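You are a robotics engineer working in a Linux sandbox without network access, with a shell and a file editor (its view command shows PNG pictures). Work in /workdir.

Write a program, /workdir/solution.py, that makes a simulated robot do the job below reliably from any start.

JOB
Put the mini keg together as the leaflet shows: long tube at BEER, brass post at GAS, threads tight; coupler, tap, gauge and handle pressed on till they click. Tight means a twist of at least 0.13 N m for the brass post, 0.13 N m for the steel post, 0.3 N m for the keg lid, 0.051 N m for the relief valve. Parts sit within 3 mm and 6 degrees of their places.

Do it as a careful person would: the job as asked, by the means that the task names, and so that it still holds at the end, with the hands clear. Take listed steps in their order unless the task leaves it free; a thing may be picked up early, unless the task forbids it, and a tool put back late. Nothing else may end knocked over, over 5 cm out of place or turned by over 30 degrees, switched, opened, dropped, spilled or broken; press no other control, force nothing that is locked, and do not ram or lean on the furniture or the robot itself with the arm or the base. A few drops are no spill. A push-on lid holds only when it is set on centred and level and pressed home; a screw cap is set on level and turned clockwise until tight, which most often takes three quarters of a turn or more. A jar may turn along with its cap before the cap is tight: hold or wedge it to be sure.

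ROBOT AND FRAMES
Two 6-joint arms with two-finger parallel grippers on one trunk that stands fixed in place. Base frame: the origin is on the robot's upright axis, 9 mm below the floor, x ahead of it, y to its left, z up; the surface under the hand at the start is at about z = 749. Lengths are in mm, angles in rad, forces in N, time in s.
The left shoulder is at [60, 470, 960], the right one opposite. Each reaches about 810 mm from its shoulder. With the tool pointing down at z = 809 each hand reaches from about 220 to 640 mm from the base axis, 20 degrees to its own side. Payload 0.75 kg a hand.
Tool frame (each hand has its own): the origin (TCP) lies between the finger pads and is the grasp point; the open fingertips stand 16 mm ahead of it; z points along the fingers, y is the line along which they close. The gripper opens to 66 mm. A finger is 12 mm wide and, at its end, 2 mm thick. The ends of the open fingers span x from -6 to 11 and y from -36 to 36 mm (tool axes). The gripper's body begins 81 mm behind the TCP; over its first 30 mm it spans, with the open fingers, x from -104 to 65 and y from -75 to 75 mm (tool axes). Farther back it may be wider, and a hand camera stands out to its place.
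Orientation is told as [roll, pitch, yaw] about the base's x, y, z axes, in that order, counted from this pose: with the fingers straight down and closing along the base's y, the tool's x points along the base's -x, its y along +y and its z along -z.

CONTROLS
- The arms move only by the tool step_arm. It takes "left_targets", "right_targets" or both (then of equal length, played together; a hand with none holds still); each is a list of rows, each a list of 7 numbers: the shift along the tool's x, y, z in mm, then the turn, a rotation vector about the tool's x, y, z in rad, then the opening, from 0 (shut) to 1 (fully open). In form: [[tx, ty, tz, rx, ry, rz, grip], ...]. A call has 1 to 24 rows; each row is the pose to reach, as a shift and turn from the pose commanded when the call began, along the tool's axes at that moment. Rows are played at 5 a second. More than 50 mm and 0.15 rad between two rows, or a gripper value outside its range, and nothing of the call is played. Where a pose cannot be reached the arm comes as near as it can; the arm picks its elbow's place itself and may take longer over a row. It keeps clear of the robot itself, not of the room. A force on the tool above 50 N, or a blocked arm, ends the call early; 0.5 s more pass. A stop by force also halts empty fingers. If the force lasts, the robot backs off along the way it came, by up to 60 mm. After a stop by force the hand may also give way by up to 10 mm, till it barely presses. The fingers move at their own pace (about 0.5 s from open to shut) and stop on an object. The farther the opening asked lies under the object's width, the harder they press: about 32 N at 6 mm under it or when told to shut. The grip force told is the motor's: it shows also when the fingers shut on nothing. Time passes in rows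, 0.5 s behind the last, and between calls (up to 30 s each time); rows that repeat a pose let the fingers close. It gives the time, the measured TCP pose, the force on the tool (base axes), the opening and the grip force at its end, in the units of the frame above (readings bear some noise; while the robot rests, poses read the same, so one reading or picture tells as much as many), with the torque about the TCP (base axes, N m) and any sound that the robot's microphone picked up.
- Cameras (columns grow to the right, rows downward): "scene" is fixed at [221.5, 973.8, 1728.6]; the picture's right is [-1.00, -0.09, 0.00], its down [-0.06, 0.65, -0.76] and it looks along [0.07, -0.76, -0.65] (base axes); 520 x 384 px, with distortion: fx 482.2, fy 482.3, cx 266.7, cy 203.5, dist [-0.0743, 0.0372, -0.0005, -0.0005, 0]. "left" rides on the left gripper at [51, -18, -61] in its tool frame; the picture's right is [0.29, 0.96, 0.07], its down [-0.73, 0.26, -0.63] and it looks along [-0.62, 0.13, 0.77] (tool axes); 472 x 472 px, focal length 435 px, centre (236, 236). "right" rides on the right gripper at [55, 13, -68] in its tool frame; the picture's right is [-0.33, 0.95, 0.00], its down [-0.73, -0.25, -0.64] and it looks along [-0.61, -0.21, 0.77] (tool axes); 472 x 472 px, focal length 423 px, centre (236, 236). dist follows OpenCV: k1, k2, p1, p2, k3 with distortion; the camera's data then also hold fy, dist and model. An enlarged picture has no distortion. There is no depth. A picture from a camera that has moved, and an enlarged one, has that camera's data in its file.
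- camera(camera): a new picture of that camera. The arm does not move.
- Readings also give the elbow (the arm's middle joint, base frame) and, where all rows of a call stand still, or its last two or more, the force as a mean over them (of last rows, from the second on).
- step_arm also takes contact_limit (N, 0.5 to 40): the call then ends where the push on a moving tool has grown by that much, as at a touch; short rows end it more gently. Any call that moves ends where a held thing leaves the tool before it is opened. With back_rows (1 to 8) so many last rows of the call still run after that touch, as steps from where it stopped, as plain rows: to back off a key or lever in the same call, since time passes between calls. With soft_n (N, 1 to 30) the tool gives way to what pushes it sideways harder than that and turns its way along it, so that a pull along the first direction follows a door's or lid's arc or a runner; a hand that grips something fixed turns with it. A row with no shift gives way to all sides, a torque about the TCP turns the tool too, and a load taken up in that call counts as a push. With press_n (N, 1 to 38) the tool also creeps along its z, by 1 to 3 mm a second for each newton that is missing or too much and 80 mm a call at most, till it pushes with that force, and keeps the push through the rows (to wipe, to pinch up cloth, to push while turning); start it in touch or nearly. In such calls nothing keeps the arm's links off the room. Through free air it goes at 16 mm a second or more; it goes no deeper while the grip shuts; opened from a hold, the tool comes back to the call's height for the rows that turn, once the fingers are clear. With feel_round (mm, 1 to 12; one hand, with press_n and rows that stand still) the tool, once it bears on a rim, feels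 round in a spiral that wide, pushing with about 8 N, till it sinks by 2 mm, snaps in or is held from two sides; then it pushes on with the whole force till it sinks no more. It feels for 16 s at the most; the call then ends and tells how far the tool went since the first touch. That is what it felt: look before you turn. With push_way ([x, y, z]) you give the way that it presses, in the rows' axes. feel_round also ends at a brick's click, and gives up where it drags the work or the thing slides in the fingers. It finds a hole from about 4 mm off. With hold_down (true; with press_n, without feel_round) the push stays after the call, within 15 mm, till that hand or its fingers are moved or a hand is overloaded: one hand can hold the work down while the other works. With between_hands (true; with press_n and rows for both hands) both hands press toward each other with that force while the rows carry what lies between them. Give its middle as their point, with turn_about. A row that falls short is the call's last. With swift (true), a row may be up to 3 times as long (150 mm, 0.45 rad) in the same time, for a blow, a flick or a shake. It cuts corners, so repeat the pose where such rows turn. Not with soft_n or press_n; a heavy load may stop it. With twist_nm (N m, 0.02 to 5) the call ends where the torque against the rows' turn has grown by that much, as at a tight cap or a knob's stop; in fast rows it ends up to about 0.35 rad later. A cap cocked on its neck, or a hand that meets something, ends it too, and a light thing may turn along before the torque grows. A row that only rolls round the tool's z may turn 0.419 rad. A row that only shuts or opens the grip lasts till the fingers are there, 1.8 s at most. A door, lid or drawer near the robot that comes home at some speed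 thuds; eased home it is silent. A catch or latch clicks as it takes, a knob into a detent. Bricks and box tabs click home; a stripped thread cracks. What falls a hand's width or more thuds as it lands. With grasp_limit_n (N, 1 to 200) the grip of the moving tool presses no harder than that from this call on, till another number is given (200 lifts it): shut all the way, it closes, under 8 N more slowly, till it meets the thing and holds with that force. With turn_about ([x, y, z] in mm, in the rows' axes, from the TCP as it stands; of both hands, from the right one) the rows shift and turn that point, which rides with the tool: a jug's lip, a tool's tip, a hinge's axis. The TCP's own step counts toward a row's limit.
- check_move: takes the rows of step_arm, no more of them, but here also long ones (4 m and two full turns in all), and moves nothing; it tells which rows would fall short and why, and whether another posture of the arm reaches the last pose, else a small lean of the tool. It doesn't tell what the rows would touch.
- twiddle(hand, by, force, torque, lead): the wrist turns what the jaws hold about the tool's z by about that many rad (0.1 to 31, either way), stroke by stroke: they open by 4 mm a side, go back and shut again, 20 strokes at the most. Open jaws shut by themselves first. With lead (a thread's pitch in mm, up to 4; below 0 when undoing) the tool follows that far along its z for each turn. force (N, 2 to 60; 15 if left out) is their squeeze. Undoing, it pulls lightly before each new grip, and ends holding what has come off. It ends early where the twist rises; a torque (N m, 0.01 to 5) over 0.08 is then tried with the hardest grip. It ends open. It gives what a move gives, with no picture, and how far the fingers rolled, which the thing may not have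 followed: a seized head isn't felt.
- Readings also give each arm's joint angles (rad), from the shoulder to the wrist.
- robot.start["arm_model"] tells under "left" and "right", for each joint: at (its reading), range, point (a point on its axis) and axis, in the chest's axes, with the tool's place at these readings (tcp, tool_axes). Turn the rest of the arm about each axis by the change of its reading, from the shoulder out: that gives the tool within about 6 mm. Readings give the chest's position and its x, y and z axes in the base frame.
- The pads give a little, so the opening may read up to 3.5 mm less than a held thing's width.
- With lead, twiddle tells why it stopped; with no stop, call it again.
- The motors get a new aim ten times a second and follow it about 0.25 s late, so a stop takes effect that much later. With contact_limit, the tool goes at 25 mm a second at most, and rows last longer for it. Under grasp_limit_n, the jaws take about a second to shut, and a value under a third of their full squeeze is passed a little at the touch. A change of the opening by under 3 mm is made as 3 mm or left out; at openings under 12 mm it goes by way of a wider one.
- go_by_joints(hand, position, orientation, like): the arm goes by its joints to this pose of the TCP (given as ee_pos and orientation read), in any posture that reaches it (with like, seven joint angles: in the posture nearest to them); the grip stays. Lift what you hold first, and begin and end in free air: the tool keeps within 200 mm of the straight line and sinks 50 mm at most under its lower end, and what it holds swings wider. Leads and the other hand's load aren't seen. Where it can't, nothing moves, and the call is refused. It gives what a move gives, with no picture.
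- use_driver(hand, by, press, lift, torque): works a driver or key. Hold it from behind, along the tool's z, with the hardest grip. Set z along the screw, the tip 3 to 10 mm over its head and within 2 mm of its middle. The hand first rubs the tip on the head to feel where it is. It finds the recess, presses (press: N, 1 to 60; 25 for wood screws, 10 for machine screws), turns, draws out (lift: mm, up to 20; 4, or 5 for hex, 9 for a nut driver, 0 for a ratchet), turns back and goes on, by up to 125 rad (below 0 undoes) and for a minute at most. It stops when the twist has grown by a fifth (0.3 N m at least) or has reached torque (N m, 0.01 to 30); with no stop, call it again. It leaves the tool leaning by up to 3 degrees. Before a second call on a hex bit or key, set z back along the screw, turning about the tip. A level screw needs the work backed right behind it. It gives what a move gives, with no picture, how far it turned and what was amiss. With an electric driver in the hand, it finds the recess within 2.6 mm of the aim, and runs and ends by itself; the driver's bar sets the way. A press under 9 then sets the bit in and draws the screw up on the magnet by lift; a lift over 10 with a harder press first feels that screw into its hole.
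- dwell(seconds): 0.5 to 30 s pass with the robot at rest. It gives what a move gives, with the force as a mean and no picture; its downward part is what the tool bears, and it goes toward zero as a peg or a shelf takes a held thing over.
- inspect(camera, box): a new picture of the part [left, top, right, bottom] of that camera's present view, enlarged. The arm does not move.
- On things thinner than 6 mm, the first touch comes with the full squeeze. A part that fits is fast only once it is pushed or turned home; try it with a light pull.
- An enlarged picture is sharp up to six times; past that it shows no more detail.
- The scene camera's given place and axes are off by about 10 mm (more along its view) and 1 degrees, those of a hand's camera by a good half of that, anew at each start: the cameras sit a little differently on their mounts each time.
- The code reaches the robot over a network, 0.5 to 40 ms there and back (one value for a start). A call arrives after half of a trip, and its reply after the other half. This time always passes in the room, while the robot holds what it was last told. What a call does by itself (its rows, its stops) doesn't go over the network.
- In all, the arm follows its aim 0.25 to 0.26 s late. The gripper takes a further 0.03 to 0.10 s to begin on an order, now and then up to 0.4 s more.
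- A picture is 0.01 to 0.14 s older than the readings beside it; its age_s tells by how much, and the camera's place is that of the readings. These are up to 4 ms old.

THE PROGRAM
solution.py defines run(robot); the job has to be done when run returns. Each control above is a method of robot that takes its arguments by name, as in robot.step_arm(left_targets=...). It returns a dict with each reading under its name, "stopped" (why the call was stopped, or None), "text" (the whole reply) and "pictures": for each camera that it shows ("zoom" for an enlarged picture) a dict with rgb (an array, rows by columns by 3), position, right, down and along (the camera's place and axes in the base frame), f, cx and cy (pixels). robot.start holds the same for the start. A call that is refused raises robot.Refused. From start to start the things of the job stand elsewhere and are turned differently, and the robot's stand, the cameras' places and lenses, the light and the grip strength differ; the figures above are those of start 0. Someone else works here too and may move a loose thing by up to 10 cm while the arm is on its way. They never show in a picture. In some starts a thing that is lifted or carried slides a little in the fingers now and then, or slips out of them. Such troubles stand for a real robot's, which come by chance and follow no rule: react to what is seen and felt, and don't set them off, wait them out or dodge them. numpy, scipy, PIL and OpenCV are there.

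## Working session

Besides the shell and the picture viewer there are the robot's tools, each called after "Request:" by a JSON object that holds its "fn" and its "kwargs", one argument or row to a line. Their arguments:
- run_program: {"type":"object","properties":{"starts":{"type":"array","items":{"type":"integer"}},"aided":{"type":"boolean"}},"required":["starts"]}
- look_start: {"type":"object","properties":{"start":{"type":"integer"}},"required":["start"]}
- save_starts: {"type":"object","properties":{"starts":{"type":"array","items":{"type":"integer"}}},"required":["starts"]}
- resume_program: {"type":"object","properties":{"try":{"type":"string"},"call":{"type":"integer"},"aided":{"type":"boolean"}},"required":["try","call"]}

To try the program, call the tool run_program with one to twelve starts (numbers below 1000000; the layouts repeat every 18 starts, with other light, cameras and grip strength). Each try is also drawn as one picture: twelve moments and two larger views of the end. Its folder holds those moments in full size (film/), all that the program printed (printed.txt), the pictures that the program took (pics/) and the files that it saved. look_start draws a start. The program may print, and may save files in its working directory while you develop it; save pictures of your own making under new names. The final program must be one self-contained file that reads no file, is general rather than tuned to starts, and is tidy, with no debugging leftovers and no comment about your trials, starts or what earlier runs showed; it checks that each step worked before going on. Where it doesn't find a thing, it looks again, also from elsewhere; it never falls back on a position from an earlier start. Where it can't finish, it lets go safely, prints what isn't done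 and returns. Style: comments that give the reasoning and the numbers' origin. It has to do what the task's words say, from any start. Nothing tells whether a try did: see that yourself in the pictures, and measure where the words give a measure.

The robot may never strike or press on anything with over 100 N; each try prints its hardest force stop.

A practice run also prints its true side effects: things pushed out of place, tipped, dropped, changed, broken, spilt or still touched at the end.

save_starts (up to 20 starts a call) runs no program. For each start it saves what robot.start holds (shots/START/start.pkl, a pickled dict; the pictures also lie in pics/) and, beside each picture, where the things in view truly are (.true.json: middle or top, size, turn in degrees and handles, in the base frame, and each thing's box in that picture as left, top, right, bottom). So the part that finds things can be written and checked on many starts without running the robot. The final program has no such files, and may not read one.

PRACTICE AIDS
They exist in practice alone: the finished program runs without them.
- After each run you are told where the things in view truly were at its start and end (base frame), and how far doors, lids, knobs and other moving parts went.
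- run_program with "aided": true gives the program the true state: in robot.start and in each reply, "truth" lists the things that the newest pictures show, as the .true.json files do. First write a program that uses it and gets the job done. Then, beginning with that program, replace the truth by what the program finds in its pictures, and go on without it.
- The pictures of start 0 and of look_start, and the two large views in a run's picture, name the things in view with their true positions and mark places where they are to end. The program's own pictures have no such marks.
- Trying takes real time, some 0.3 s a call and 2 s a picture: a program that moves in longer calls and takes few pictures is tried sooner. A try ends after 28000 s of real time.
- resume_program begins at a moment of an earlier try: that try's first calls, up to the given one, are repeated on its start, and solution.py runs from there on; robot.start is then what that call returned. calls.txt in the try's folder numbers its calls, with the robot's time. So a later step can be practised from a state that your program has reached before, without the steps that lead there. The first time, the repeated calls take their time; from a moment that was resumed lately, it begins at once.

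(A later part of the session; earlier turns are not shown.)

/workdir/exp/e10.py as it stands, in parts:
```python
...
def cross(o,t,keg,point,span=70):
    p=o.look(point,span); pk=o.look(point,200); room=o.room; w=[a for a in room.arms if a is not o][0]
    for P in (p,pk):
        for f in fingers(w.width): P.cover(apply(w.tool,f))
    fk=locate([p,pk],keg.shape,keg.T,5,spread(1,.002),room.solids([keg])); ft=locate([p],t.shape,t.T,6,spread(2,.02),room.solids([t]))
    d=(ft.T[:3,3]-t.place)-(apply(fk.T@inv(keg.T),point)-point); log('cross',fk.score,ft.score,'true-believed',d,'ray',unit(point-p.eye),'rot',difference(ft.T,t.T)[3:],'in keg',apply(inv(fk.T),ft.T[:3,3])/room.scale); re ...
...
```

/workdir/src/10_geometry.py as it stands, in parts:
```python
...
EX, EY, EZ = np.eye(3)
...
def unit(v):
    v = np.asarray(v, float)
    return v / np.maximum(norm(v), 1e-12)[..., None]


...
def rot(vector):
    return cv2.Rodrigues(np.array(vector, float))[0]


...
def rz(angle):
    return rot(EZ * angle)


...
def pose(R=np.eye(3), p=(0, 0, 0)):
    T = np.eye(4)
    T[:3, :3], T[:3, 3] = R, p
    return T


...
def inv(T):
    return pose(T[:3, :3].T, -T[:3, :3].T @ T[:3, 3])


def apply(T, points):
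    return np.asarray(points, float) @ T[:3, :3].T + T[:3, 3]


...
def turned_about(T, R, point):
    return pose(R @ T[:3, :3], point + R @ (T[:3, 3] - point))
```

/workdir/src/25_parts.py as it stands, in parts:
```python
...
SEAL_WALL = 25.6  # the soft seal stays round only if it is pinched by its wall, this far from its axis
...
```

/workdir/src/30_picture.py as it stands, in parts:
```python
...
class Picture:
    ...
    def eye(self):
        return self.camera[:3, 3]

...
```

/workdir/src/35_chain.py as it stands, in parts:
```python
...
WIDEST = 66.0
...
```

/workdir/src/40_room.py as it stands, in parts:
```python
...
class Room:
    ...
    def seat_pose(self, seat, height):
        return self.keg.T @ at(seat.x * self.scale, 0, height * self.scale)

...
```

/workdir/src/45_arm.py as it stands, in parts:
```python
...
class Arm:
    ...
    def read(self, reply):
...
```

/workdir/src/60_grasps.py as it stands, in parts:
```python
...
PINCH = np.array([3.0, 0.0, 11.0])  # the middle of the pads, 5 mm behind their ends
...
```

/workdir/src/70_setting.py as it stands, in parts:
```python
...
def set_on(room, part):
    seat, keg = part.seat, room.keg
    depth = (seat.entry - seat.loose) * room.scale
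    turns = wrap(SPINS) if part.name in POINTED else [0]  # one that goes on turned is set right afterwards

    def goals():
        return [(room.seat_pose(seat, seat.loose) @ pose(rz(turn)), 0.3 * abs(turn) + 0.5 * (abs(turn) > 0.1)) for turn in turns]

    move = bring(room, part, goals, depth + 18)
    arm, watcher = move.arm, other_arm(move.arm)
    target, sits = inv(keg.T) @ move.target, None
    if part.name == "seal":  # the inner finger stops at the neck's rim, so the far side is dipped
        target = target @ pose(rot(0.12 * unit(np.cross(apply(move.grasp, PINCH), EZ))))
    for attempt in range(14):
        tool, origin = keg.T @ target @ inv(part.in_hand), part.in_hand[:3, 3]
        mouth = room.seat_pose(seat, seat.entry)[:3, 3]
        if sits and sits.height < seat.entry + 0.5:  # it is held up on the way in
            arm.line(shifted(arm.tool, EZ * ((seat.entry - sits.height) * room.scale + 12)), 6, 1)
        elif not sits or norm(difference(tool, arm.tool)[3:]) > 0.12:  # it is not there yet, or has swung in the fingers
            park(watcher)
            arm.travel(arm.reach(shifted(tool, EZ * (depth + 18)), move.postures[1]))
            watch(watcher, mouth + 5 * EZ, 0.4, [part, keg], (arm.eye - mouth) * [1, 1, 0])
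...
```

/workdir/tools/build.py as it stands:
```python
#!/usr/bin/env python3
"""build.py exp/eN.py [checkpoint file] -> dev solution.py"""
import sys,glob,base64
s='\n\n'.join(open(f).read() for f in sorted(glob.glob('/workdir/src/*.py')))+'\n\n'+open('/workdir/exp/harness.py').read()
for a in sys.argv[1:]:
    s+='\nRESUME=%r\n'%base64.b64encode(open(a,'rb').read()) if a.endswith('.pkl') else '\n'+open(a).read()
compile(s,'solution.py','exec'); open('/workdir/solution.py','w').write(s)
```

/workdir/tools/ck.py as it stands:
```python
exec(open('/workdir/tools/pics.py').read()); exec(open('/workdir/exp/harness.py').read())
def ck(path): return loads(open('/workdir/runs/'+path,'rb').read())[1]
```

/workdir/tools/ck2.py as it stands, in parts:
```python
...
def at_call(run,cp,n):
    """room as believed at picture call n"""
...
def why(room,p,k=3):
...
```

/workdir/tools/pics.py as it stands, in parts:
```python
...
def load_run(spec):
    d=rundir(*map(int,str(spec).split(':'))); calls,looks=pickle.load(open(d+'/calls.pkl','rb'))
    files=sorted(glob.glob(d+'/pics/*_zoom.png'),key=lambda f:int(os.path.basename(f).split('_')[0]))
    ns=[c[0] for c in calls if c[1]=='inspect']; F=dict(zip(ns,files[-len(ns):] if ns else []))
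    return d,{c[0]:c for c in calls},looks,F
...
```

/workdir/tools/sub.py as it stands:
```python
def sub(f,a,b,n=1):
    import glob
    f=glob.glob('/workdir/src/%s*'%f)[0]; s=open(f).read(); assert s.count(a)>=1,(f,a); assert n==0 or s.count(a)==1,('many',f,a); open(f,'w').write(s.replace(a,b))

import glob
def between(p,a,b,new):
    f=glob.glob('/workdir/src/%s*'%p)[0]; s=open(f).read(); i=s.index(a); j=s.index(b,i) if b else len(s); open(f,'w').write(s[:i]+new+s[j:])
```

```bash
cd /workdir && cat > /tmp/a.py <<'E'
exec(open('/workdir/tools/ck2.py').read())
for run,cp,n0 in (('038_start21','p2',618),('038_start26','p2',678)):
    a,b=run.split('_start'); d,C,looks,F=load_run(a+':'+b)
    n=max(k for k in looks if k<=n0)
    room,pics=at_call(run,cp,n)
    for a in room.arms: a.balked=False
    p=room.parts[3]; print(run,p.centre,p.T[2,:3],room.keg.place,room.table)
    for extra in (14,8):
        opening_for=lambda w,extra=extra: np.minimum(w+extra,WIDEST)
        print('extra',extra); why(room,p)
E
python3 /tmp/a.py 2>&1 | cut -c1-220
```

```text
038_start21 [364.096 240.848 753.942] [-1.    -0.     0.001] [357.97   43.732 909.235] 747.7039124354194
extra 14
left 514 [20.0, 30.0, 40.0, 50.0, 60.0, 70.0, 80.0, 90.0, 100.0, 110.0, 120.0, 130.0, 140.0, 150.0]
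    0.8 80.0 [ 0.  0. 19.] {'keg': -0.3, 'steel post': -1.1, 'table': 0.4}
    0.8 80.0 [-2.  0. 19.] {'keg': -0.3, 'steel post': -1.7, 'table': 2.8}
    1.0 80.0 [-2. -1. 19.] {'steel post': -1.8, 'table': -0.8}
  free 0
right 0 []
extra 8
left 514 [20.0, 30.0, 40.0, 50.0, 60.0, 70.0, 80.0, 90.0, 100.0, 110.0, 120.0, 130.0, 140.0, 150.0]
    1.0 80.0 [-2. -1. 19.] {'steel post': -1.5, 'table': -0.1}
    0.8 90.0 [ 0.  0. 19.] {'steel post': -1.6, 'table': 1.2}
    0.8 90.0 [-2.  0. 19.] {'steel post': -1.6, 'table': 2.8}
  free 0
right 0 []
038_start26 [ 301.807 -111.458  884.368] [-1.     0.    -0.006] [292.252 -73.898 878.826] 732.6384626162536
extra 14
left 331 [10.0, 20.0, 30.0, 40.0, 50.0, 60.0, 70.0, 80.0, 90.0, 100.0, 110.0, 120.0, 130.0, 140.0]
    1.8 130.0 [ 0.  0. 17.] {'keg': -3.4, 'short tube': 5.5, 'poppet': 2.3}
    1.5 130.0 [ 0.  0. 17.] {'keg': -4.4, 'short tube': 3.6, 'poppet': 1.6}
    1.0 120.0 [ 0.  0. 17.] {'keg': -4.7, 'short tube': 2.4, 'poppet': 1.2}
  free 0
right 542 [60.0, 70.0, 80.0, 90.0, 100.0, 110.0, 120.0, 130.0, 140.0, 150.0]
    1.2 120.0 [-3. -2. 17.] {'keg': -0.5}
    0.6 90.0 [-1. -1. 17.] {'keg': -0.5}
    1.1 120.0 [-3. -2. 17.] {'keg': -0.6}
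  free 0
extra 8
left 331 [10.0, 20.0, 30.0, 40.0, 50.0, 60.0, 70.0, 80.0, 90.0, 100.0, 110.0, 120.0, 130.0, 140.0]
    3.6 90.0 [-2.  0. 17.] {'keg': -4.7}
    1.0 90.0 [ 0.  0. 17.] {'keg': -5.0}
    1.0 90.0 [ 0.  0. 17.] {'keg': -5.0}
  free 0
right 542 [60.0, 70.0, 80.0, 90.0, 100.0, 110.0, 120.0, 130.0, 140.0, 150.0]
    1.1 150.0 [-3.  0. 17.] {'keg': 0.6}
    1.5 140.0 [-4.  0. 17.] {'keg': 0.2}
    1.5 140.0 [-4.  0. 17.] {'keg': 0.1}
  free 0
```

```bash
cd /workdir && echo "TRIES=5" > /tmp/o.py; python3 tools/build.py exp/job.py /tmp/o.py
```

```text
(no output)
```

Request:
{"fn": "run_program", "kwargs": {
  "starts": [20,24,25,31,32,33,34,35,36,37],
  "aided": true
}}

```text
start 20: the program ran to its end; ended at 1270 s after 894 calls; force stops 0; side effects: none; picture: runs/041_start20/film.png
truly, at the start (base frame, mm): mini keg middle [411.0, -19.0, 812.0], turned -140.0 degrees; short gas tube middle [456.0, 328.0, 758.0], turned -140.0 degrees; poppet middle [445.0, 277.0, 768.0], turned 98.0 degrees; long dip tube middle [467.0, 380.0, 807.0], turned 155.0 degrees; poppet middle [434.0, 225.0, 768.0], turned 94.0 degrees; lid seal middle [506.0, -168.0, 751.0], turned -94.0 degrees; brass post middle [352.0, 130.0, 742.0], turned -147.0 degrees; gas coupler middle [253.0, -196.0, 744.0], turned 154.0 degrees; steel post middle [297.0, 156.0, 742.0], turned -178.0 degrees; beer tap middle [297.0, -330.0, 742.0], turned -24.0 degrees; keg lid middle [208.0, 207.0, 744.0], turned 167.0 degrees; relief valve middle [521.0, -306.0, 750.0], turned -67.0 degrees; pressure gauge middle [270.0, 281.0, 740.0], turned -55.0 degrees; tap handle middle [490.0, -418.0, 741.0], turned -20.0 degrees; tube rack middle [450.0, 300.0, 746.0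], turned -102.0 degrees; drying board middle [501.0, -235.0, 741.0], turned -94.0 degrees
truly, at the end (base frame, mm): mini keg middle [293.0, -24.0, 812.0], turned -110.0 degrees; short gas tube middle [315.0, 35.0, 866.0], turned 109.0 degrees; poppet middle [314.0, 35.0, 896.0], turned -58.0 degrees; long dip tube middle [272.0, -83.0, 817.0], turned -135.0 degrees; poppet middle [272.0, -83.0, 896.0], turned -165.0 degrees; lid seal middle [506.0, -168.0, 751.0], turned -94.0 degrees; brass post middle [315.0, 36.0, 894.0], turned 170.0 degrees; gas coupler middle [253.0, -196.0, 744.0], turned 154.0 degrees; steel post middle [271.0, -83.0, 894.0], turned -100.0 degrees; beer tap middle [297.0, -330.0, 742.0], turned -24.0 degrees; keg lid middle [208.0, 207.0, 744.0], turned 167.0 degrees; relief valve middle [374.0, -450.0, 744.0], turned 90.0 degrees; pressure gauge middle [270.0, 281.0, 740.0], turned -55.0 degrees; tap handle middle [490.0, -418.0, 741.0], turned -20.0 degrees; tube rack middle [449.0, 300.0, 746.0], turned -102.0 degrees
GAVE UP no grasp brings the seal to its place seal
calls 894 clock 1269.9 cpu 102 wall 1119

start 24: the program ran to its end; ended at 1353 s after 915 calls; force stops 0; side effects: none; picture: runs/041_start24/film.png
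truly, at the start (base frame, mm): mini keg middle [397.0, -79.0, 828.0], turned -3.0 degrees; short gas tube middle [527.0, 195.0, 766.0], turned 8.0 degrees; poppet middle [565.0, 129.0, 781.0], turned 128.0 degrees; long dip tube middle [571.0, 241.0, 823.0], turned -124.0 degrees; poppet middle [562.0, 73.0, 781.0], turned -177.0 degrees; lid seal middle [537.0, -373.0, 763.0], turned -93.0 degrees; brass post middle [310.0, 89.0, 753.0], turned 19.0 degrees; gas coupler middle [416.0, -290.0, 755.0], turned -106.0 degrees; steel post middle [636.0, -108.0, 753.0], turned 70.0 degrees; beer tap middle [315.0, -262.0, 753.0], turned 151.0 degrees; keg lid middle [345.0, 283.0, 755.0], turned 112.0 degrees; relief valve middle [353.0, 178.0, 752.0], turned 122.0 degrees; pressure gauge middle [526.0, -262.0, 751.0], turned -111.0 degrees; tap handle middle [399.0, -417.0, 753.0], turned 176.0 degrees; tube rack middle [566.0, 155.0, 758.0], turned -93.0 degrees
truly, at the end (base frame, mm): mini keg middle [293.0, -80.0, 828.0], turned -4.0 degrees; short gas tube middle [226.0, -75.0, 886.0], turned -33.0 degrees; poppet middle [226.0, -75.0, 918.0], turned -11.0 degrees; long dip tube middle [360.0, -85.0, 833.0], turned -158.0 degrees; poppet middle [360.0, -85.0, 918.0], turned 74.0 degrees; lid seal middle [537.0, -373.0, 763.0], turned -93.0 degrees; brass post middle [225.0, -75.0, 916.0], turned -19.0 degrees; gas coupler middle [304.0, -553.0, 755.0], turned -101.0 degrees; steel post middle [360.0, -85.0, 916.0], turned 147.0 degrees; beer tap middle [315.0, -262.0, 753.0], turned 151.0 degrees; relief valve middle [353.0, 178.0, 752.0], turned 122.0 degrees; tap handle middle [277.0, -346.0, 753.0], turned -69.0 degrees; drying board middle [533.0,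 -444.0, 752.0], turned -93.0 degrees
GAVE UP no grasp brings the seal to its place seal
calls 915 clock 1352.7 cpu 131 wall 1173

start 25: the program ran to its end; ended at 1163 s after 803 calls; force stops 0; side effects: none; picture: runs/041_start25/film.png
truly, at the start (base frame, mm): mini keg middle [319.0, 37.0, 825.0], turned -175.0 degrees; short gas tube middle [326.0, 323.0, 760.0], turned 88.0 degrees; poppet middle [557.0, 260.0, 775.0], turned 30.0 degrees; long dip tube middle [535.0, 376.0, 819.0], turned -54.0 degrees; poppet middle [568.0, 203.0, 775.0], turned -33.0 degrees; lid seal middle [486.0, -172.0, 757.0], turned -75.0 degrees; brass post middle [372.0, 235.0, 753.0], turned -105.0 degrees; gas coupler middle [567.0, 59.0, 749.0], turned 173.0 degrees; steel post middle [432.0, 257.0, 747.0], turned -74.0 degrees; beer tap middle [317.0, -357.0, 746.0], turned 78.0 degrees; keg lid middle [316.0, 408.0, 748.0], turned -104.0 degrees; relief valve middle [324.0, 239.0, 745.0], turned -104.0 degrees; pressure gauge middle [415.0, -196.0, 745.0], turned -71.0 degrees; tap handle middle [420.0, -135.0, 746.0], turned -7.0 degrees; tube rack middle [552.0, 287.0, 751.0], turned -79.0 degrees; drying board middle [505.0, -244.0, 746.0], turned -75.0 degrees
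truly, at the end (base frame, mm): mini keg middle [316.0, 39.0, 825.0], turned -177.0 degrees; short gas tube middle [386.0, 42.0, 885.0], turned 85.0 degrees; poppet middle [246.0, 34.0, 918.0], turned -11.0 degrees; poppet middle [387.0, 42.0, 918.0], turned -57.0 degrees; lid seal middle [482.0, -168.0, 757.0], turned -74.0 degrees; brass post middle [386.0, 43.0, 916.0], turned 119.0 degrees; gas coupler middle [567.0, 59.0, 749.0], turned 173.0 degrees; steel post middle [245.0, 35.0, 916.0], turned -152.0 degrees; beer tap middle [317.0, -357.0, 746.0], turned 78.0 degrees; keg lid middle [316.0, 408.0, 748.0], turned -104.0 degrees; relief valve middle [324.0, 239.0, 745.0], turned -104.0 degrees; pressure gauge middle [397.0, -479.0, 745.0], turned -120.0 degrees; tap handle middle [547.0, -479.0, 746.0], turned 9.0 degrees; tube rack middle [549.0, 288.0, 751.0], turned -78.0 degrees; drying board middle [502.0, -240.0, 746.0], turned -74.0 degrees
GAVE UP no grasp brings the seal to its place seal
calls 803 clock 1163.3 cpu 127 wall 1116

start 31: the program ran to its end; ended at 1623 s after 1028 calls; force stops 0; side effects: none; picture: runs/041_start31/film.png
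truly, at the start (base frame, mm): mini keg middle [500.0, -13.0, 820.0], turned -86.0 degrees; short gas tube middle [559.0, 367.0, 761.0], turned -42.0 degrees; poppet middle [546.0, 193.0, 775.0], turned -139.0 degrees; long dip tube middle [537.0, 299.0, 815.0], turned 98.0 degrees; poppet middle [550.0, 141.0, 775.0], turned -53.0 degrees; lid seal middle [508.0, -264.0, 759.0], turned -86.0 degrees; brass post middle [470.0, 130.0, 749.0], turned -62.0 degrees; gas coupler middle [404.0, -179.0, 751.0], turned -76.0 degrees; steel post middle [444.0, 244.0, 749.0], turned -141.0 degrees; beer tap middle [323.0, -320.0, 749.0], turned 78.0 degrees; keg lid middle [366.0, 159.0, 751.0], turned -62.0 degrees; relief valve middle [318.0, -1.0, 748.0], turned -163.0 degrees; pressure gauge middle [566.0, -160.0, 748.0], turned -54.0 degrees; tap handle middle [605.0, -293.0, 749.0], turned 9.0 degrees; tube rack middle [544.0, 217.0, 753.0], turned -85.0 degrees; drying board middle [512.0, -331.0, 748.0], turned -86.0 degrees
truly, at the end (base frame, mm): mini keg middle [330.0, -24.0, 820.0], turned -89.0 degrees; poppet middle [332.0, -88.0, 904.0], turned -153.0 degrees; poppet middle [328.0, 40.0, 904.0], turned -112.0 degrees; lid seal middle [508.0, -264.0, 759.0], turned -86.0 degrees; brass post middle [328.0, 39.0, 902.0], turned 144.0 degrees; gas coupler middle [558.0, 28.0, 751.0], turned -41.0 degrees; steel post middle [331.0, -88.0, 902.0], turned -140.0 degrees; beer tap middle [323.0, -320.0, 749.0], turned 78.0 degrees; keg lid middle [366.0, 159.0, 751.0], turned -62.0 degrees; relief valve middle [520.0, 555.0, 748.0], turned -89.0 degrees; pressure gauge middle [558.0, -543.0, 748.0], turned -179.0 degrees; tap handle middle [356.0, -522.0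, 749.0], turned -99.0 degrees; drying board middle [512.0, -331.0, 748.0], turned -86.0 degrees
GAVE UP no grasp brings the seal to its place seal
calls 1028 clock 1622.9 cpu 216 wall 1365

start 32: the program ran to its end; ended at 1135 s after 752 calls; force stops 0; side effects: none; picture: runs/041_start32/film.png
truly, at the start (base frame, mm): mini keg middle [474.0, -4.0, 823.0], turned 145.0 degrees; short gas tube middle [696.0, 150.0, 757.0], turned 121.0 degrees; poppet middle [529.0, 264.0, 772.0], turned -90.0 degrees; long dip tube middle [549.0, 382.0, 817.0], turned 147.0 degrees; poppet middle [519.0, 205.0, 772.0], turned -149.0 degrees; lid seal middle [607.0, -226.0, 754.0], turned -92.0 degrees; brass post middle [301.0, 129.0, 744.0], turned 137.0 degrees; gas coupler middle [474.0, -229.0, 746.0], turned 128.0 degrees; steel post middle [341.0, 238.0, 744.0], turned 140.0 degrees; beer tap middle [395.0, -277.0, 743.0], turned 172.0 degrees; keg lid middle [373.0, 434.0, 745.0], turned 124.0 degrees; relief valve middle [415.0, 152.0, 742.0], turned 162.0 degrees; pressure gauge middle [381.0, -363.0, 742.0], turned -86.0 degrees; tap handle middle [630.0, -115.0, 743.0], turned 113.0 degrees; drying board middle [605.0, -302.0, 743.0], turned -92.0 degrees; tube rack middle [533.0, 291.0, 748.0], turned -100.0 degrees
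truly, at the end (base frame, mm): mini keg middle [372.0, -77.0, 823.0], turned 148.0 degrees; short gas tube middle [432.0, -115.0, 884.0], turned 39.0 degrees; poppet middle [433.0, -116.0, 917.0], turned 163.0 degrees; poppet middle [312.0, -39.0, 917.0], turned -167.0 degrees; lid seal middle [607.0, -226.0, 754.0], turned -92.0 degrees; brass post middle [432.0, -115.0, 915.0], turned -44.0 degrees; gas coupler middle [552.0, -520.0, 745.0], turned 110.0 degrees; steel post middle [312.0, -38.0, 915.0], turned 90.0 degrees; beer tap middle [395.0, -277.0, 743.0], turned 172.0 degrees; keg lid middle [373.0, 434.0, 745.0], turned 124.0 degrees; relief valve middle [415.0, 152.0, 742.0], turned 162.0 degrees; pressure gauge middle [381.0, -363.0, 742.0], turned -86.0 degrees; tap handle middle [430.0, -476.0, 743.0], turned -20.0 degrees; tube rack middle [532.0, 291.0, 748.0], turned -100.0 degrees
GAVE UP no grasp brings the seal to its place seal
calls 752 clock 1135.0 cpu 99 wall 1009

start 33: the program ran to its end; ended at 1232 s after 860 calls; force stops 0; side effects: none; picture: runs/041_start33/film.png
truly, at the start (base frame, mm): mini keg middle [473.0, 62.0, 821.0], turned -8.0 degrees; short gas tube middle [631.0, 314.0, 759.0], turned -110.0 degrees; poppet middle [513.0, 311.0, 773.0], turned 12.0 degrees; long dip tube middle [513.0, 424.0, 816.0], turned -59.0 degrees; poppet middle [513.0, 254.0, 773.0], turned -123.0 degrees; lid seal middle [408.0, -233.0, 756.0], turned -71.0 degrees; brass post middle [437.0, 374.0, 746.0], turned -4.0 degrees; gas coupler middle [323.0, 54.0, 748.0], turned 179.0 degrees; steel post middle [320.0, 127.0, 746.0], turned -78.0 degrees; beer tap middle [307.0, -81.0, 745.0], turned 152.0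 degrees; keg lid middle [283.0, 402.0, 747.0], turned -110.0 degrees; relief valve middle [263.0, 313.0, 744.0], turned -70.0 degrees; pressure gauge middle [449.0, -339.0, 754.0], turned 74.0 degrees; tap handle middle [533.0, -100.0, 745.0], turned -127.0 degrees; drying board middle [431.0, -302.0, 745.0], turned -71.0 degrees; tube rack middle [513.0, 337.0, 750.0], turned -90.0 degrees
truly, at the end (base frame, mm): mini keg middle [298.0, -70.0, 821.0], turned -27.0 degrees; short gas tube middle [237.0, -39.0, 879.0], turned 138.0 degrees; poppet middle [358.0, -101.0, 911.0], turned 2.0 degrees; long dip tube middle [358.0, -101.0, 826.0], turned -79.0 degrees; poppet middle [237.0, -39.0, 911.0], turned -120.0 degrees; lid seal middle [408.0, -233.0, 756.0], turned -71.0 degrees; brass post middle [238.0, -39.0, 909.0], turned 2.0 degrees; gas coupler middle [383.0, 273.0, 748.0], turned -9.0 degrees; steel post middle [358.0, -101.0, 909.0], turned -90.0 degrees; beer tap middle [451.0, -509.0, 745.0], turned 77.0 degrees; keg lid middle [283.0, 402.0, 747.0], turned -110.0 degrees; relief valve middle [263.0, 313.0, 744.0], turned -70.0 degrees; tap handle middle [533.0, -100.0, 745.0], turned -127.0 degrees; drying board middle [431.0, -302.0, 745.0], turned -71.0 degrees; tube rack middle [511.0, 337.0, 750.0], turned -90.0 degrees
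GAVE UP no grasp brings the seal to its place seal
calls 860 clock 1231.8 cpu 104 wall 1141

start 34: the program ran to its end; ended at 1461 s after 1052 calls; force stops 0; side effects: none; picture: runs/041_start34/film.png
truly, at the start (base frame, mm): mini keg middle [439.0, -92.0, 820.0], turned 65.0 degrees; short gas tube middle [624.0, 132.0, 762.0], turned 104.0 degrees; poppet middle [485.0, 219.0, 776.0], turned -142.0 degrees; long dip tube middle [481.0, 325.0, 816.0], turned -169.0 degrees; poppet middle [488.0, 166.0, 776.0], turned -42.0 degrees; lid seal middle [450.0, -287.0, 759.0], turned -95.0 degrees; brass post middle [347.0, 156.0, 750.0], turned 33.0 degrees; gas coupler middle [326.0, -268.0, 752.0], turned -104.0 degrees; steel post middle [453.0, 100.0, 750.0], turned -164.0 degrees; beer tap middle [556.0, -360.0, 749.0], turned -38.0 degrees; keg lid middle [258.0, 311.0, 751.0], turned -162.0 degrees; relief valve middle [297.0, 40.0, 748.0], turned -52.0 degrees; pressure gauge middle [249.0, -250.0, 748.0], turned 82.0 degrees; tap handle middle [407.0, -517.0, 749.0], turned -41.0 degrees; tube rack middle [484.0, 243.0, 754.0], turned -87.0 degrees; drying board middle [443.0, -354.0, 749.0], turned -95.0 degrees
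truly, at the end (base frame, mm): mini keg middle [291.0, -27.0, 820.0], turned 79.0 degrees; short gas tube middle [279.0, -90.0, 875.0], turned 154.0 degrees; poppet middle [304.0, 35.0, 905.0], turned -178.0 degrees; long dip tube middle [304.0, 36.0, 825.0], turned 161.0 degrees; poppet middle [279.0, -90.0, 905.0], turned -52.0 degrees; lid seal middle [450.0, -287.0, 759.0], turned -95.0 degrees; brass post middle [279.0, -89.0, 903.0], turned 14.0 degrees; gas coupler middle [524.0, -555.0, 752.0], turned -12.0 degrees; steel post middle [304.0, 36.0, 903.0], turned -62.0 degrees; beer tap middle [300.0, -537.0, 749.0], turned 45.0 degrees; keg lid middle [258.0, 311.0, 751.0], turned -162.0 degrees; relief valve middle [378.0, 246.0, 748.0], turned 120.0 degrees; pressure gauge middle [249.0, -250.0, 748.0], turned 82.0 degrees; tap handle middle [407.0, -517.0, 749.0], turned -41.0 degrees; drying board middle [443.0, -354.0, 749.0], turned -95.0 degrees; tube rack middle [484.0, 244.0, 754.0], turned -87.0 degrees
GAVE UP no grasp brings the seal to its place seal
calls 1052 clock 1460.6 cpu 127 wall 1251

start 35: the program ran to its end; ended at 1449 s after 964 calls; force stops 0; side effects: none; picture: runs/041_start35/film.png
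truly, at the start (base frame, mm): mini keg middle [486.0, -59.0, 816.0], turned -70.0 degrees; short gas tube middle [453.0, 255.0, 757.0], turned 21.0 degrees; poppet middle [378.0, 196.0, 770.0], turned 7.0 degrees; long dip tube middle [336.0, 295.0, 811.0], turned 180.0 degrees; poppet middle [399.0, 147.0, 770.0], turned 92.0 degrees; lid seal middle [587.0, -281.0, 754.0], turned -37.0 degrees; brass post middle [409.0, 42.0, 745.0], turned -149.0 degrees; gas coupler middle [605.0, -160.0, 746.0], turned -20.0 degrees; steel post middle [358.0, 88.0, 745.0], turned -123.0 degrees; beer tap middle [392.0, -203.0, 744.0], turned 133.0 degrees; keg lid middle [204.0, 123.0, 746.0], turned 102.0 degrees; relief valve middle [602.0, 85.0, 743.0], turned -101.0 degrees; pressure gauge middle [475.0, -359.0, 743.0], turned -161.0 degrees; tap handle middle [495.0, -316.0, 744.0], turned -135.0 degrees; tube rack middle [368.0, 218.0, 748.0], turned -67.0 degrees
truly, at the end (base frame, mm): mini keg middle [342.0, -118.0, 816.0], turned -70.0 degrees; short gas tube middle [320.0, -58.0, 871.0], turned -2.0 degrees; poppet middle [320.0, -58.0, 901.0], turned 13.0 degrees; poppet middle [363.0, -179.0, 901.0], turned -22.0 degrees; lid seal middle [587.0, -281.0, 754.0], turned -37.0 degrees; brass post middle [319.0, -58.0, 900.0], turned -122.0 degrees; gas coupler middle [307.0, 422.0, 761.0], turned 89.0 degrees; steel post middle [364.0, -179.0, 900.0], turned 74.0 degrees; relief valve middle [602.0, 85.0, 743.0], turned -101.0 degrees; pressure gauge middle [275.0, 347.0, 761.0], turned 0.0 degrees; tap handle middle [400.0, 521.0, 744.0], turned -91.0 degrees; tube rack middle [367.0, 219.0, 748.0], turned -67.0 degrees
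GAVE UP no grasp brings the seal to its place seal
calls 964 clock 1448.6 cpu 196 wall 1303

start 36: the program ran to its end; ended at 1425 s after 939 calls; force stops 0; side effects: none; picture: runs/041_start36/film.png
truly, at the start (base frame, mm): mini keg middle [440.0, -117.0, 830.0], turned -115.0 degrees; short gas tube middle [617.0, 46.0, 772.0], turned -85.0 degrees; poppet middle [507.0, 101.0, 785.0], turned 74.0 degrees; long dip tube middle [471.0, 200.0, 825.0], turned -150.0 degrees; poppet middle [525.0, 52.0, 785.0], turned 25.0 degrees; lid seal middle [447.0, -370.0, 769.0], turned -97.0 degrees; brass post middle [279.0, 132.0, 760.0], turned -163.0 degrees; gas coupler middle [519.0, -444.0, 761.0], turned 103.0 degrees; steel post middle [264.0, 30.0, 760.0], turned 171.0 degrees; beer tap middle [270.0, -130.0, 759.0], turned 132.0 degrees; keg lid middle [285.0, 212.0, 761.0], turned 82.0 degrees; relief valve middle [448.0, 286.0, 758.0], turned -124.0 degrees; pressure gauge middle [558.0, -328.0, 758.0], turned 26.0 degrees; tap handle middle [383.0, -335.0, 759.0], turned 155.0 degrees; tube rack middle [499.0, 124.0, 764.0], turned -70.0 degrees
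truly, at the end (base frame, mm): mini keg middle [295.0, -134.0, 830.0], turned -118.0 degrees; short gas tube middle [324.0, -79.0, 884.0], turned -39.0 degrees; poppet middle [265.0, -190.0, 913.0], turned 17.0 degrees; long dip tube middle [265.0, -189.0, 834.0], turned -88.0 degrees; poppet middle [325.0, -78.0, 913.0], turned -93.0 degrees; lid seal middle [447.0, -370.0, 769.0], turned -97.0 degrees; brass post middle [324.0, -78.0, 911.0], turned -146.0 degrees; steel post middle [265.0, -189.0, 911.0], turned -175.0 degrees; beer tap middle [464.0, -72.0, 759.0], turned 167.0 degrees; keg lid middle [285.0, 212.0, 761.0], turned 82.0 degrees; relief valve middle [448.0, 286.0, 758.0], turned -124.0 degrees; pressure gauge middle [554.0, -72.0, 758.0], turned 149.0 degrees; tap handle middle [353.0, 77.0, 759.0], turned -70.0 degrees; drying board middle [438.0, -436.0, 759.0], turned -97.0 degrees
GAVE UP no grasp brings the seal to its place seal
calls 939 clock 1424.7 cpu 117 wall 1244

start 37: the program ran to its end; ended at 1248 s after 830 calls; force stops 0; side effects: none; picture: runs/041_start37/film.png
truly, at the start (base frame, mm): mini keg middle [402.0, -98.0, 826.0], turned -84.0 degrees; long dip tube middle [574.0, 113.0, 821.0], turned 50.0 degrees; lid seal middle [477.0, -346.0, 761.0], turned -91.0 degrees; brass post middle [378.0, 120.0, 751.0], turned 166.0 degrees; gas coupler middle [391.0, -595.0, 753.0], turned -70.0 degrees; steel post middle [285.0, 48.0, 751.0], turned -103.0 degrees; beer tap middle [265.0, -340.0, 750.0], turned 39.0 degrees; keg lid middle [420.0, 279.0, 753.0], turned 59.0 degrees; relief valve middle [406.0, 55.0, 750.0], turned 114.0 degrees; pressure gauge middle [549.0, -478.0, 749.0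], turned -138.0 degrees; tap handle middle [265.0, -436.0, 750.0], turned 125.0 degrees; drying board middle [476.0, -418.0, 750.0], turned -91.0 degrees; mini keg leaflet middle [725.0, -459.0, 878.0], turned -84.0 degrees
truly, at the end (base frame, mm): mini keg middle [320.0, -120.0, 826.0], turned -84.0 degrees; poppet middle [731.0, 8.0, 746.0], turned 17.0 degrees; lid seal middle [477.0, -346.0, 761.0], turned -91.0 degrees; brass post middle [378.0, 120.0, 751.0], turned 166.0 degrees; gas coupler middle [391.0, -595.0, 753.0], turned -70.0 degrees; steel post middle [285.0, 48.0, 751.0], turned -103.0 degrees; beer tap middle [265.0, -340.0, 750.0], turned 39.0 degrees; keg lid middle [420.0, 279.0, 753.0], turned 59.0 degrees; relief valve middle [406.0, 55.0, 750.0], turned 114.0 degrees; pressure gauge middle [549.0, -478.0, 749.0], turned -138.0 degrees; tap handle middle [265.0, -436.0, 750.0], turned 125.0 degrees; drying board middle [476.0, -418.0, 750.0], turned -91.0 degrees
GAVE UP no grasp brings the poppet to its place poppet
calls 830 clock 1248.4 cpu 133 wall 1007
```

```bash
cd /workdir; tools/T 041 | sed 's/TROUBLE no grasp brings the seal to its place/NS/g' | cut -c1-900; cat > /tmp/a.py <<'E'
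exec(open('/workdir/tools/ck2.py').read())
room=ck('041_start20/ck_p5.pkl')
p=room.parts[6]; why(room,p)
p.T=room.seat_pose(p.seat,p.seat.loose); why(room,p)
E
python3 /tmp/a.py 2>&1 | cut -c1-220
```

```text
== 20
#219 long tube|#279 short tube|#332 poppet|#378 poppet|#433 brass post|#554 >> step_arm stopped in row 3 (left hand): the torque grew by the amount asked; the commanded pose is now |#584 steel post|#790 >> step_arm stopped in row 3 (right hand): the torque grew by the amount asked; the commanded pose is now|#826 seal|#832 NS |#871 NS |#879 NS |#885 NS |#891 NS |
== 24
#223 long tube|#277 short tube|#332 poppet|#400 poppet|#453 brass post|#591 >> step_arm stopped in row 16 (right hand): the torque grew by the amount asked; the commanded pose is no|#615 steel post|#620 TROUBLE no grasp brings the steel post to its place |#735 >> step_arm stopped in row 16 (right hand): the torque grew by the amount asked; the commanded pose is no|#753 seal|#759 NS |#792 NS |#822 NS |#853 NS |#914 NS |
== 25
#202 long tube|#267 short tube|#292 !keg is no longer where it was |#331 poppet|#379 poppet|#426 brass post|#534 >> step_arm stopped in row 4 (left hand): the torque grew by the amount asked; the commanded pose is now |#561 steel post|#686 >> step_arm stopped in row 5 (left hand): the torque grew by the amount asked; the commanded pose is now |#710 seal|#715 NS |#750 NS |#786 NS |#794 NS |#802 NS |
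== 31
#334 long tube|#390 short tube|#442 poppet|#490 poppet|#545 brass post|#667 >> step_arm stopped in row 3 (left hand): the torque grew by the amount asked; the commanded pose is now |#685 steel post|#693 !steel post is no longer where it was |#892 >> step_arm stopped in row 4 (right hand): the torque grew by the amount asked; the commanded pose is now|#907 seal|#912 NS |#946 NS |#979 NS |#1017 NS |#1025 NS |
== 32
#218 long tube|#273 short tube|#328 poppet|#386 poppet|#434 brass post|#538 >> step_arm stopped in row 7 (right hand): the torque grew by the amount asked; the commanded pose is now|#555 steel post|#649 >> step_arm stopped in row 7 (right hand): the torque grew by the amount asked; the commanded pose is now|#668 seal|#674 NS |#705 NS |#739 NS |#745 NS |#751 NS |
== 33
#281 long tube|#341 short tube|#389 poppet|#437 poppet|#488 brass post|#600 >> step_arm stopped in row 17 (right hand): the torque grew by the amount asked; the commanded pose is no|#620 steel post|#739 >> step_arm stopped in row 18 (right hand): the torque grew by the amount asked; the commanded pose is no|#761 >> go_by_joints stopped (right hand): the held thing left the tool; the commanded pose is now the measure|#761 !right arm was stopped: stopped (right hand): the held thing left the tool; the commanded pose is now the|#785 >> step_arm stopped in row 5 (right hand): the torque grew by the amount asked; the commanded pose is now|#806 seal|#811 NS |#841 NS |#847 NS |#853 NS |#859 NS |
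== 34
#256 long tube|#310 short tube|#366 poppet|#422 poppet|#468 brass post|#571 >> go_by_joints None {'heard': 'thud'}|#638 >> step_arm stopped in row 14 (right hand): the torque grew by the amount asked; the commanded pose is no|#662 steel post|#683 !poppet is not seen on its tube |#775 >> step_arm None {'left hand out of reach, approached as far as the arm can': "row 7 (row 7: the arm woul|#950 >> step_arm stopped in row 16 (left hand): the torque grew by the amount asked; the commanded pose is now|#970 seal|#975 NS |#1007 NS |#1038 NS |#1045 NS |#1051 NS |
== 35
#266 long tube|#327 short tube|#378 poppet|#429 poppet|#479 brass post|#595 >> step_arm stopped in row 19 (right hand): the torque grew by the amount asked; the commanded pose is no|#610 steel post|#729 >> step_arm stopped in row 19 (right hand): the torque grew by the amount asked; the commanded pose is no|#746 seal|#753 NS |#818 NS |#889 NS |#957 NS |#963 NS |
== 36
#245 long tube|#305 short tube|#359 poppet|#414 poppet|#461 brass post|#589 >> step_arm stopped in row 21 (right hand): the torque grew by the amount asked; the commanded pose is no|#609 >> step_arm stopped in row 3 (right hand): the torque grew by the amount asked; the commanded pose is now|#629 steel post|#769 >> step_arm stopped in row 3 (right hand): the torque grew by the amount asked; the commanded pose is now|#789 seal|#794 NS |#826 NS |#861 NS |#898 NS |#935 NS |
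== 37
#214 long tube|#367 !long tube does not go on |#395 >> step_arm None {'heard': 'thud'}|#590 short tube|#648 poppet|#705 poppet|#792 TROUBLE no grasp brings the poppet to its place |#801 TROUBLE no grasp brings the poppet to its place |#810 TROUBLE no grasp brings the poppet to its place |#819 TROUBLE no grasp brings the poppet to its place |#828 TROUBLE no grasp brings the poppet to its place |
left 0 []
right 522 [0.0, 10.0, 20.0, 30.0, 40.0, 50.0, 60.0, 70.0, 80.0, 90.0, 100.0]
    1.1 30.0 [ 0. 26.  6.] {'board': 4.2}
    1.0 30.0 [-0. 26.  6.] {'board': 4.1}
    0.9 20.0 [-0. 26.  6.] {'board': 3.4}
  free 152
left 599 [0.0, 10.0, 20.0, 30.0, 40.0, 50.0, 60.0, 70.0, 80.0, 90.0, 100.0, 110.0, 120.0, 130.0]
    0.8 10.0 [-18.  18.   6.] {'keg': -0.0}
    0.8 10.0 [-26.   0.   6.] {'keg': -0.0}
    0.8 10.0 [-18. -18.   6.] {'keg': -0.0}
  free 0
right 734 [0.0, 10.0, 20.0, 30.0, 40.0, 50.0, 60.0, 70.0, 80.0, 90.0, 100.0, 110.0, 120.0, 130.0]
    1.6 10.0 [ 0. 26.  6.] {'keg': -0.0}
    1.0 10.0 [  7. -25.   6.] {'keg': -0.0}
    0.7 10.0 [13. 22.  6.] {'keg': -0.0}
  free 0
```

```bash
cd /workdir && cat > /tmp/e.py <<'E'
exec(open('tools/sub.py').read())
sub('70','''    def goals():
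        return [(room.seat_pose(seat, seat.loose) @ pose(rz(turn)), 0.3 * abs(turn) + 0.5 * (abs(turn) > 0.1)) for turn in turns]
''','''    dip = 0.12 * (part.name == "seal")  # the inner finger stops at the neck's rim, so the seal's far side is dipped

    def goals():
        over = room.seat_pose(seat, seat.loose + dip * SEAL_WALL)
        return [(over @ pose(rz(turn)), 0.3 * abs(turn) + 0.5 * (abs(turn) > 0.1)) for turn in turns]
''')
sub('70','''  # one that goes on turned is set right afterwards

''','''  # one that goes on turned is set right afterwards
''')
sub('70','''    target, sits = inv(keg.T) @ move.target, None
    if part.name == "seal":  # the inner finger stops at the neck's rim, so the far side is dipped
        target = target @ pose(rot(0.12 * unit(np.cross(apply(move.grasp, PINCH), EZ))))
''','''    target, pinch, sits = inv(keg.T) @ move.target, apply(move.grasp, PINCH), None
    if dip:
        target = target @ turned_about(np.eye(4), rot(dip * unit(np.cross(pinch, EZ))), pinch)
''')
E
python3 /tmp/e.py; tools/L 041 37 214 400 | grep -v "aim\|keg 0" | head -70
```

```text
#214 CHECKPOINT keg 214
#214 ===== long tube
#214 stand [310. -120. 895.24] 0.0 1.28 1.33 []
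#219 examine long tube 0.79 [0.73 0.80 0.96] [0.74 0.92 -0.40] [0.00 -0.00 1.]
#219 plan long tube left 2.91 True tilt 0.87 8.19 [318.81 -190.02 788.18] 1.0
#223 relook 0.86 54.41 [0.08 -0.24 -0.04 -0.00 0.00 -0.]
#230 in [0.24 0.27 -0.08]
#232 squeeze long tube 6.8 8.19 [0.10 0. 0.00]
#239 in hand 0.85 30.78 0.8 [0.40 -0.43 1.31 -0.00 -0.00 0.00] [63.89 -1.65 31.39]
#239 sits [2.12 31.39 0.00 0.26]
#253 in hand 0.79 42.05 0.8 [1.93 0.74 -0.28 0.00 -0.01 0.] [62.99 2.21 13.75]
#253 sits [2.43 13.75 0.01 0.26]
#267 in hand 0.83 40.44 0.8 [0.90 0.73 -0.30 0.00 -0.00 0.] [62.24 1.11 14.44]
#267 sits [1.37 14.44 0.00 0.26]
#281 in hand 0.86 41.89 0.8 [-0.98 0.19 0.20 0.00 0.00 -0.] [62.59 -1.08 14.00]
#281 sits [1.21 14.00 0.00 0.26]
#291 in hand 0.84 40.08 0.8 [0.07 -0.06 -0.17 0. -0. 0.] [62.7 0.23 14.18]
#291 sits [0.27 14.18 0.00 0.26]
#292 lower [1.73 -0.32 119.35] 117.40 [3.4 -13. 2.]
#293 lower [1.66 0.43 119.25] 112.40 [3.5 -11.6 3.2]
#294 lower [2.53 -0.78 119.05] 110.40 [-1.3 4.1 4.1]
#295 lower [4.61 -2.34 119.09] 108.40 [1.8 -6.7 11.8]
#299 in hand 0.83 37.65 0.8 [-3.18 1.53 -1.02 0.01 0.02 0.00] [63.56 1.07 10.18]
#299 sits [1.42 10.18 0.01 0.26]
#304 in hand 0.87 34.82 0.8 [2.26 0.09 1.43 0.00 -0.01 0.00] [63.52 2.61 22.32]
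#304 sits [3.03 22.32 0.00 0.26]
#312 in hand 0.87 40.13 0.8 [-0.22 -0.06 -0.11 -0.00 0.00 -0.] [62.74 -0.02 13.57]
#312 sits [0.06 13.57 0. 0.26]
#313 lower [0.08 -0.17 117.75] 116.73 [3.9 -12.1 1.8]
#314 lower [0.01 -0.05 112.21] 111.73 [2.8 -12. 1.7]
#315 lower [-0.21 0.13 107.19] 106.73 [4.3 -12.4 0.9]
#316 lower [-0.49 -0.38 102.40] 101.73 [3.4 -11.5 1.8]
#317 lower [-0.42 -0.08 96.98] 96.73 [3. -11.7 1.7]
#318 lower [-0.07 0.50 77.01] 76.73 [0.5 -2.1 1.9]
#319 lower [-0.34 -0.14 57.76] 56.73 [0. -2.8 2.5]
#320 lower [-1.06 -0.43 37.97] 36.73 [-0.2 -2.1 1.7]
#321 lower [-2.08 -0.78 17.84] 16.73 [-1.7 -2.6 3.2]
#322 lower [-2.26 -0.82 1.15] 0.0 [-1.4 -2.6 2.3]
#323 lower [-2.29 -0.02 -1.17] -2.0 [-0.1 -4.3 1.2]
#327 in hand 0.57 94.78 0.87 [-3.96 -1.50 0.37 -0.01 0.03 -0.] [63.62 -5.94 -99.73]
#327 sits [2.58 -99.73 0.03 0.25]
#332 in hand 0.88 35.95 0.8 [1.60 0.82 0.93 0.00 -0.01 -0.] [63.33 -4.73 22.88]
#332 sits [5.43 22.88 0.02 0.25]
#342 in hand 0.82 39.82 0.8 [-0.46 0.35 0.28 0.00 0.00 0.] [62.21 -0.20 14.00]
#342 sits [0.68 14.00 0.00 0.26]
#343 lower [1.72 -0.35 121.07] 117.20 [4.3 -12.4 1.9]
#344 lower [2.04 -0.37 121.01] 115.20 [4. -11. 3.1]
#345 lower [0.98 -0.10 120.77] 113.20 [5. -11.4 3.4]
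#346 lower [1.66 -2.37 120.62] 111.20 [-0.3 0.2 9.6]
#350 in hand 0.83 36.08 0.8 [-1.03 1.87 -1.06 0.01 0.00 0.] [63.25 0.56 11.56]
#350 sits [0.79 11.56 0.00 0.26]
#355 in hand 0.84 36.09 0.8 [0.58 0.09 0.82 0.00 -0.00 0.] [63.99 0.34 21.77]
#355 sits [1.38 21.77 0.01 0.26]
#367 in hand 0.89 39.61 0.8 [-0.67 0.15 1.37 0.00 0.00 -0.] [63.25 -1.96 14.88]
#367 sits [2.20 14.88 0.00 0.30]
#367 TROUBLE the long tube does not go on 
#373 plan long tube left 10.79 False tilt 0.91 6.8 [573.49 -0.01 743.08] 0.61
#377 in hand 0.79 34.33 0.91 [2.24 0.07 -2.24 -0.00 0.00 -0.00] [-92.95 253.56 -112.25]
#382 lower [1.80 0.34 8.39] 5.24 [-4.4 3.3 8.5]
#383 lower [0.63 0.06 5.51] 3.24 [-2.5 3.5 7.7]
#384 lower [-0.29 -0.68 3.07] 0.0 [-3.2 3.3 8.4]
#385 lower [-0.82 -0.70 1.58] -2.0 [-3.9 3.6 9.3]
#386 lower [-1.12 -0.53 0.09] -4.0 [-3.4 3.5 8.8]
#387 lower [-0.78 -1.13 -2.25] -6.0 [-4.2 3.6 9.]
#388 lower [-0.39 -0.03 -5.21] -8.0 [-5.5 4.1 9.2]
#395 >> step_arm None {'heard': 'thud'}
#400 examine long tube 0.0 0 [0. 0. 0.] [0.00 0.80 0.59]
```

```bash
cd /workdir && tools/L 041 34 468 580 | grep -v "keg 0" | head -70; tools/L 041 25 280 300
```

```text
#468 CHECKPOINT p3 468
#468 ===== brass post
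#468 stand [290. -20. 884.73] 0.0 0.07 0.08 []
#473 examine brass post 0.57 [0.62 0.65 0.83] [-0.22 0.70 0.24] [-1. -0.02 0.00]
#473 plan brass post left 1.83 True tilt 1.04 18.57 [281.41 -84.82 891.43] 1.0
#475 relook 0.68 170.73 [-0.37 0.25 -0.20 -0.00 0.00 -0.01]
#477 aim [0.90 0.19 0.50]
#478 in [0.58 -0.14 0.71]
#479 in [0.37 -0.05 -0.07]
#481 squeeze brass post 17.3 18.57 [0. 0. 0.]
#490 in hand 0.63 299.87 0.90 [0.35 -0.11 0.35 0.00 0.00 0.02] [-61.05 0.17 50.26]
#490 sits [1.86 50.26 0.00 -1.81]
#490 on seat poppet 0.42 121.54 0.90 [0.86 6.79 0.00 -1.57]
#492 aim [0.37 -0.21 0.46]
#494 aim [-0.25 0.08 -0.40]
#498 in hand 0.64 299.16 0.90 [0.17 0.17 -0.24 0.00 0.00 0.00] [-62.74 0.23 35.81]
#498 sits [0.27 35.81 0.01 -1.83]
#498 on seat poppet 0.41 132.82 0.70 [0.91 6.74 0.00 -1.57]
#499 lower [-0.23 0.01 23.94] 24.65 [0.3 -1.9 1.8]
#500 lower [-0.71 0.20 17.86] 18.94 [0.1 -1.8 0.9]
#501 lower [-1.25 -0.74 11.97] 12.86 [0.1 -2.2 1.6]
#502 lower [-1.25 -0.74 6.12] 6.97 [0.2 -1.2 1.7]
#503 lower [0.09 -1.46 6.34] 1.12 [-1.8 1.3 6.1]
#507 in hand 0.64 298.41 0.88 [-0.36 -0.00 -0.09 -0.01 -0.01 -0.00] [-65.29 -0.18 12.76]
#507 sits [2.40 12.76 0.02 -1.83]
#512 in hand 0.62 296.61 0.84 [0.26 -0.22 0.22 0.00 0.00 0.] [-62.91 -1.85 42.68]
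#512 sits [2.10 42.68 0.02 -1.84]
#512 on seat poppet 0.40 133.79 0.82 [0.52 6.68 0.00 -1.57]
#514 aim [0.37 0.25 0.21]
#516 aim [-0.47 -0.50 0.27]
#518 aim [0.22 -0.00 0.02]
#522 in hand 0.63 298.25 0.9 [0.11 -0.03 0.3 0.00 0.00 0.00] [-62.85 -0.32 36.77]
#522 sits [0.31 36.77 0.00 -1.82]
#522 on seat poppet 0.38 137.17 0.69 [0.43 6.81 0.00 -1.57]
#523 lower [0.52 -0.62 24.99] 25.62 [-1.1 -1.4 2.1]
#524 lower [-0.28 0.78 19.50] 19.99 [0.3 -2. 2.4]
#525 lower [-0.70 0.11 14.38] 14.50 [0.7 -2.2 1.6]
#526 lower [0.07 -0.59 8.93] 9.38 [0.3 -1.9 1.9]
#527 lower [-0.04 -0.55 4.74] 3.93 [-0.6 -1.2 3.2]
#528 lower [0.32 -0.58 4.62] 0.0 [-1.7 1.2 6.]
#532 in hand 0.65 296.93 0.89 [-0.30 0.27 -0.47 -0.00 -0.00 -0.] [-64.04 -0.14 10.68]
#532 sits [1.24 10.68 0.01 -1.82]
#537 in hand 0.63 305.04 0.85 [0.24 -0.28 0.10 0.00 0.00 0.00] [-63.55 0.57 44.07]
#537 sits [0.89 44.07 0.00 -1.84]
#537 on seat poppet 0.43 134.63 0.85 [0.40 6.82 0.02 -1.57]
#539 aim [0.01 0.06 0.65]
#543 in hand 0.63 297.83 0.9 [-0.00 0.01 0.11 0. 0.00 -0.] [-62.70 -0.00 37.21]
#543 sits [0.08 37.21 0.00 -1.83]
#543 on seat poppet 0.39 139.82 0.70 [0.22 6.91 0.01 -1.57]
#544 lower [-0.09 -0.32 25.73] 26.07 [1.7 -1.9 0.7]
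#545 lower [-0.44 -0.46 20.48] 20.73 [0.9 -2.7 1.9]
#546 lower [-0.61 -0.02 15.22] 15.48 [0.3 -1.5 1.8]
#547 lower [-0.81 -0.50 9.86] 10.22 [0.4 -1.7 0.9]
#548 lower [-1.08 -0.41 6.36] 4.86 [0.4 -0.8 1.8]
#549 lower [0.72 -1.29 4.72] 0.0 [-3. -1.6 7.4]
#553 in hand 0.64 295.49 0.90 [-0.36 0.21 -0.22 -0.00 -0.00 -0.00] [-64.79 -0.77 11.03]
#553 sits [1.87 11.03 0.01 -1.83]
#558 in hand 0.57 293.04 0.90 [0.13 -0.19 0.34 0.00 0.00 0.00] [-62.27 -2.17 43.49]
#558 sits [2.32 43.49 0.00 -1.84]
#558 on seat poppet 0.42 132.15 0.86 [0.22 6.8 0.00 -1.57]
#560 aim [0.04 -0.02 0.38]
#564 in hand 0.64 297.15 0.88 [0.26 0.17 -0.20 0. -0.00 0.00] [-62.62 -0.24 36.63]
#564 sits [0.30 36.63 0.00 -1.83]
#564 on seat poppet 0.38 136.09 0.70 [0.16 6.96 0.00 -1.57]
#565 lower [0.12 0.00 25.32] 25.48 [0. -2.2 1.8]
#566 lower [-0.19 -0.13 19.89] 20.32 [1. -1.8 0.8]
#567 lower [-0.21 -0.80 15.26] 14.89 [0.7 -1. 1.9]
#568 lower [-0.55 -0.42 9.87] 9.89 [0.2 -1.5 1.8]
#569 lower [-0.88 0.35 4.62] 4.87 [-0.1 -1.5 2.2]
#570 lower [0.18 0.54 1.04] 0.0 [0.2 4.4 4.2]
#286 keg 0.76 525.43 [0.13 -0.16 0.00]
#286 in hand 0.56 135.61 0.98 [0.12 0.42 0.33 0.00 -0.00 -0.] [-61.41 -0.18 27.56]
#286 sits [1.52 27.56 0.00 -2.88]
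#288 aim [0.03 0.00 0.37]
#292 keg 0.49 483.39 [-0.11 0.35 0.00]
#292 keg 0.36 502.97 [-0.02 0.26 -0.10]
#292 keg 0.41 492.02 [0.92 0.53 0.01]
#292 keg 0.36 501.72 [0.97 0.54 -0.07]
#292 keg 0.28 534.08 [0.98 0.47 -0.33]
#292 keg 0.27 558.05 [0.98 0.48 -0.48]
#292 TROUBLE the keg is no longer where it was 
#296 keg 0.80 357.42 [-0.00 -0. 0.]
#296 plan short tube left 0.80 True tilt 0.87 7.2 [389.92 45.59 890.06] 1.0
```

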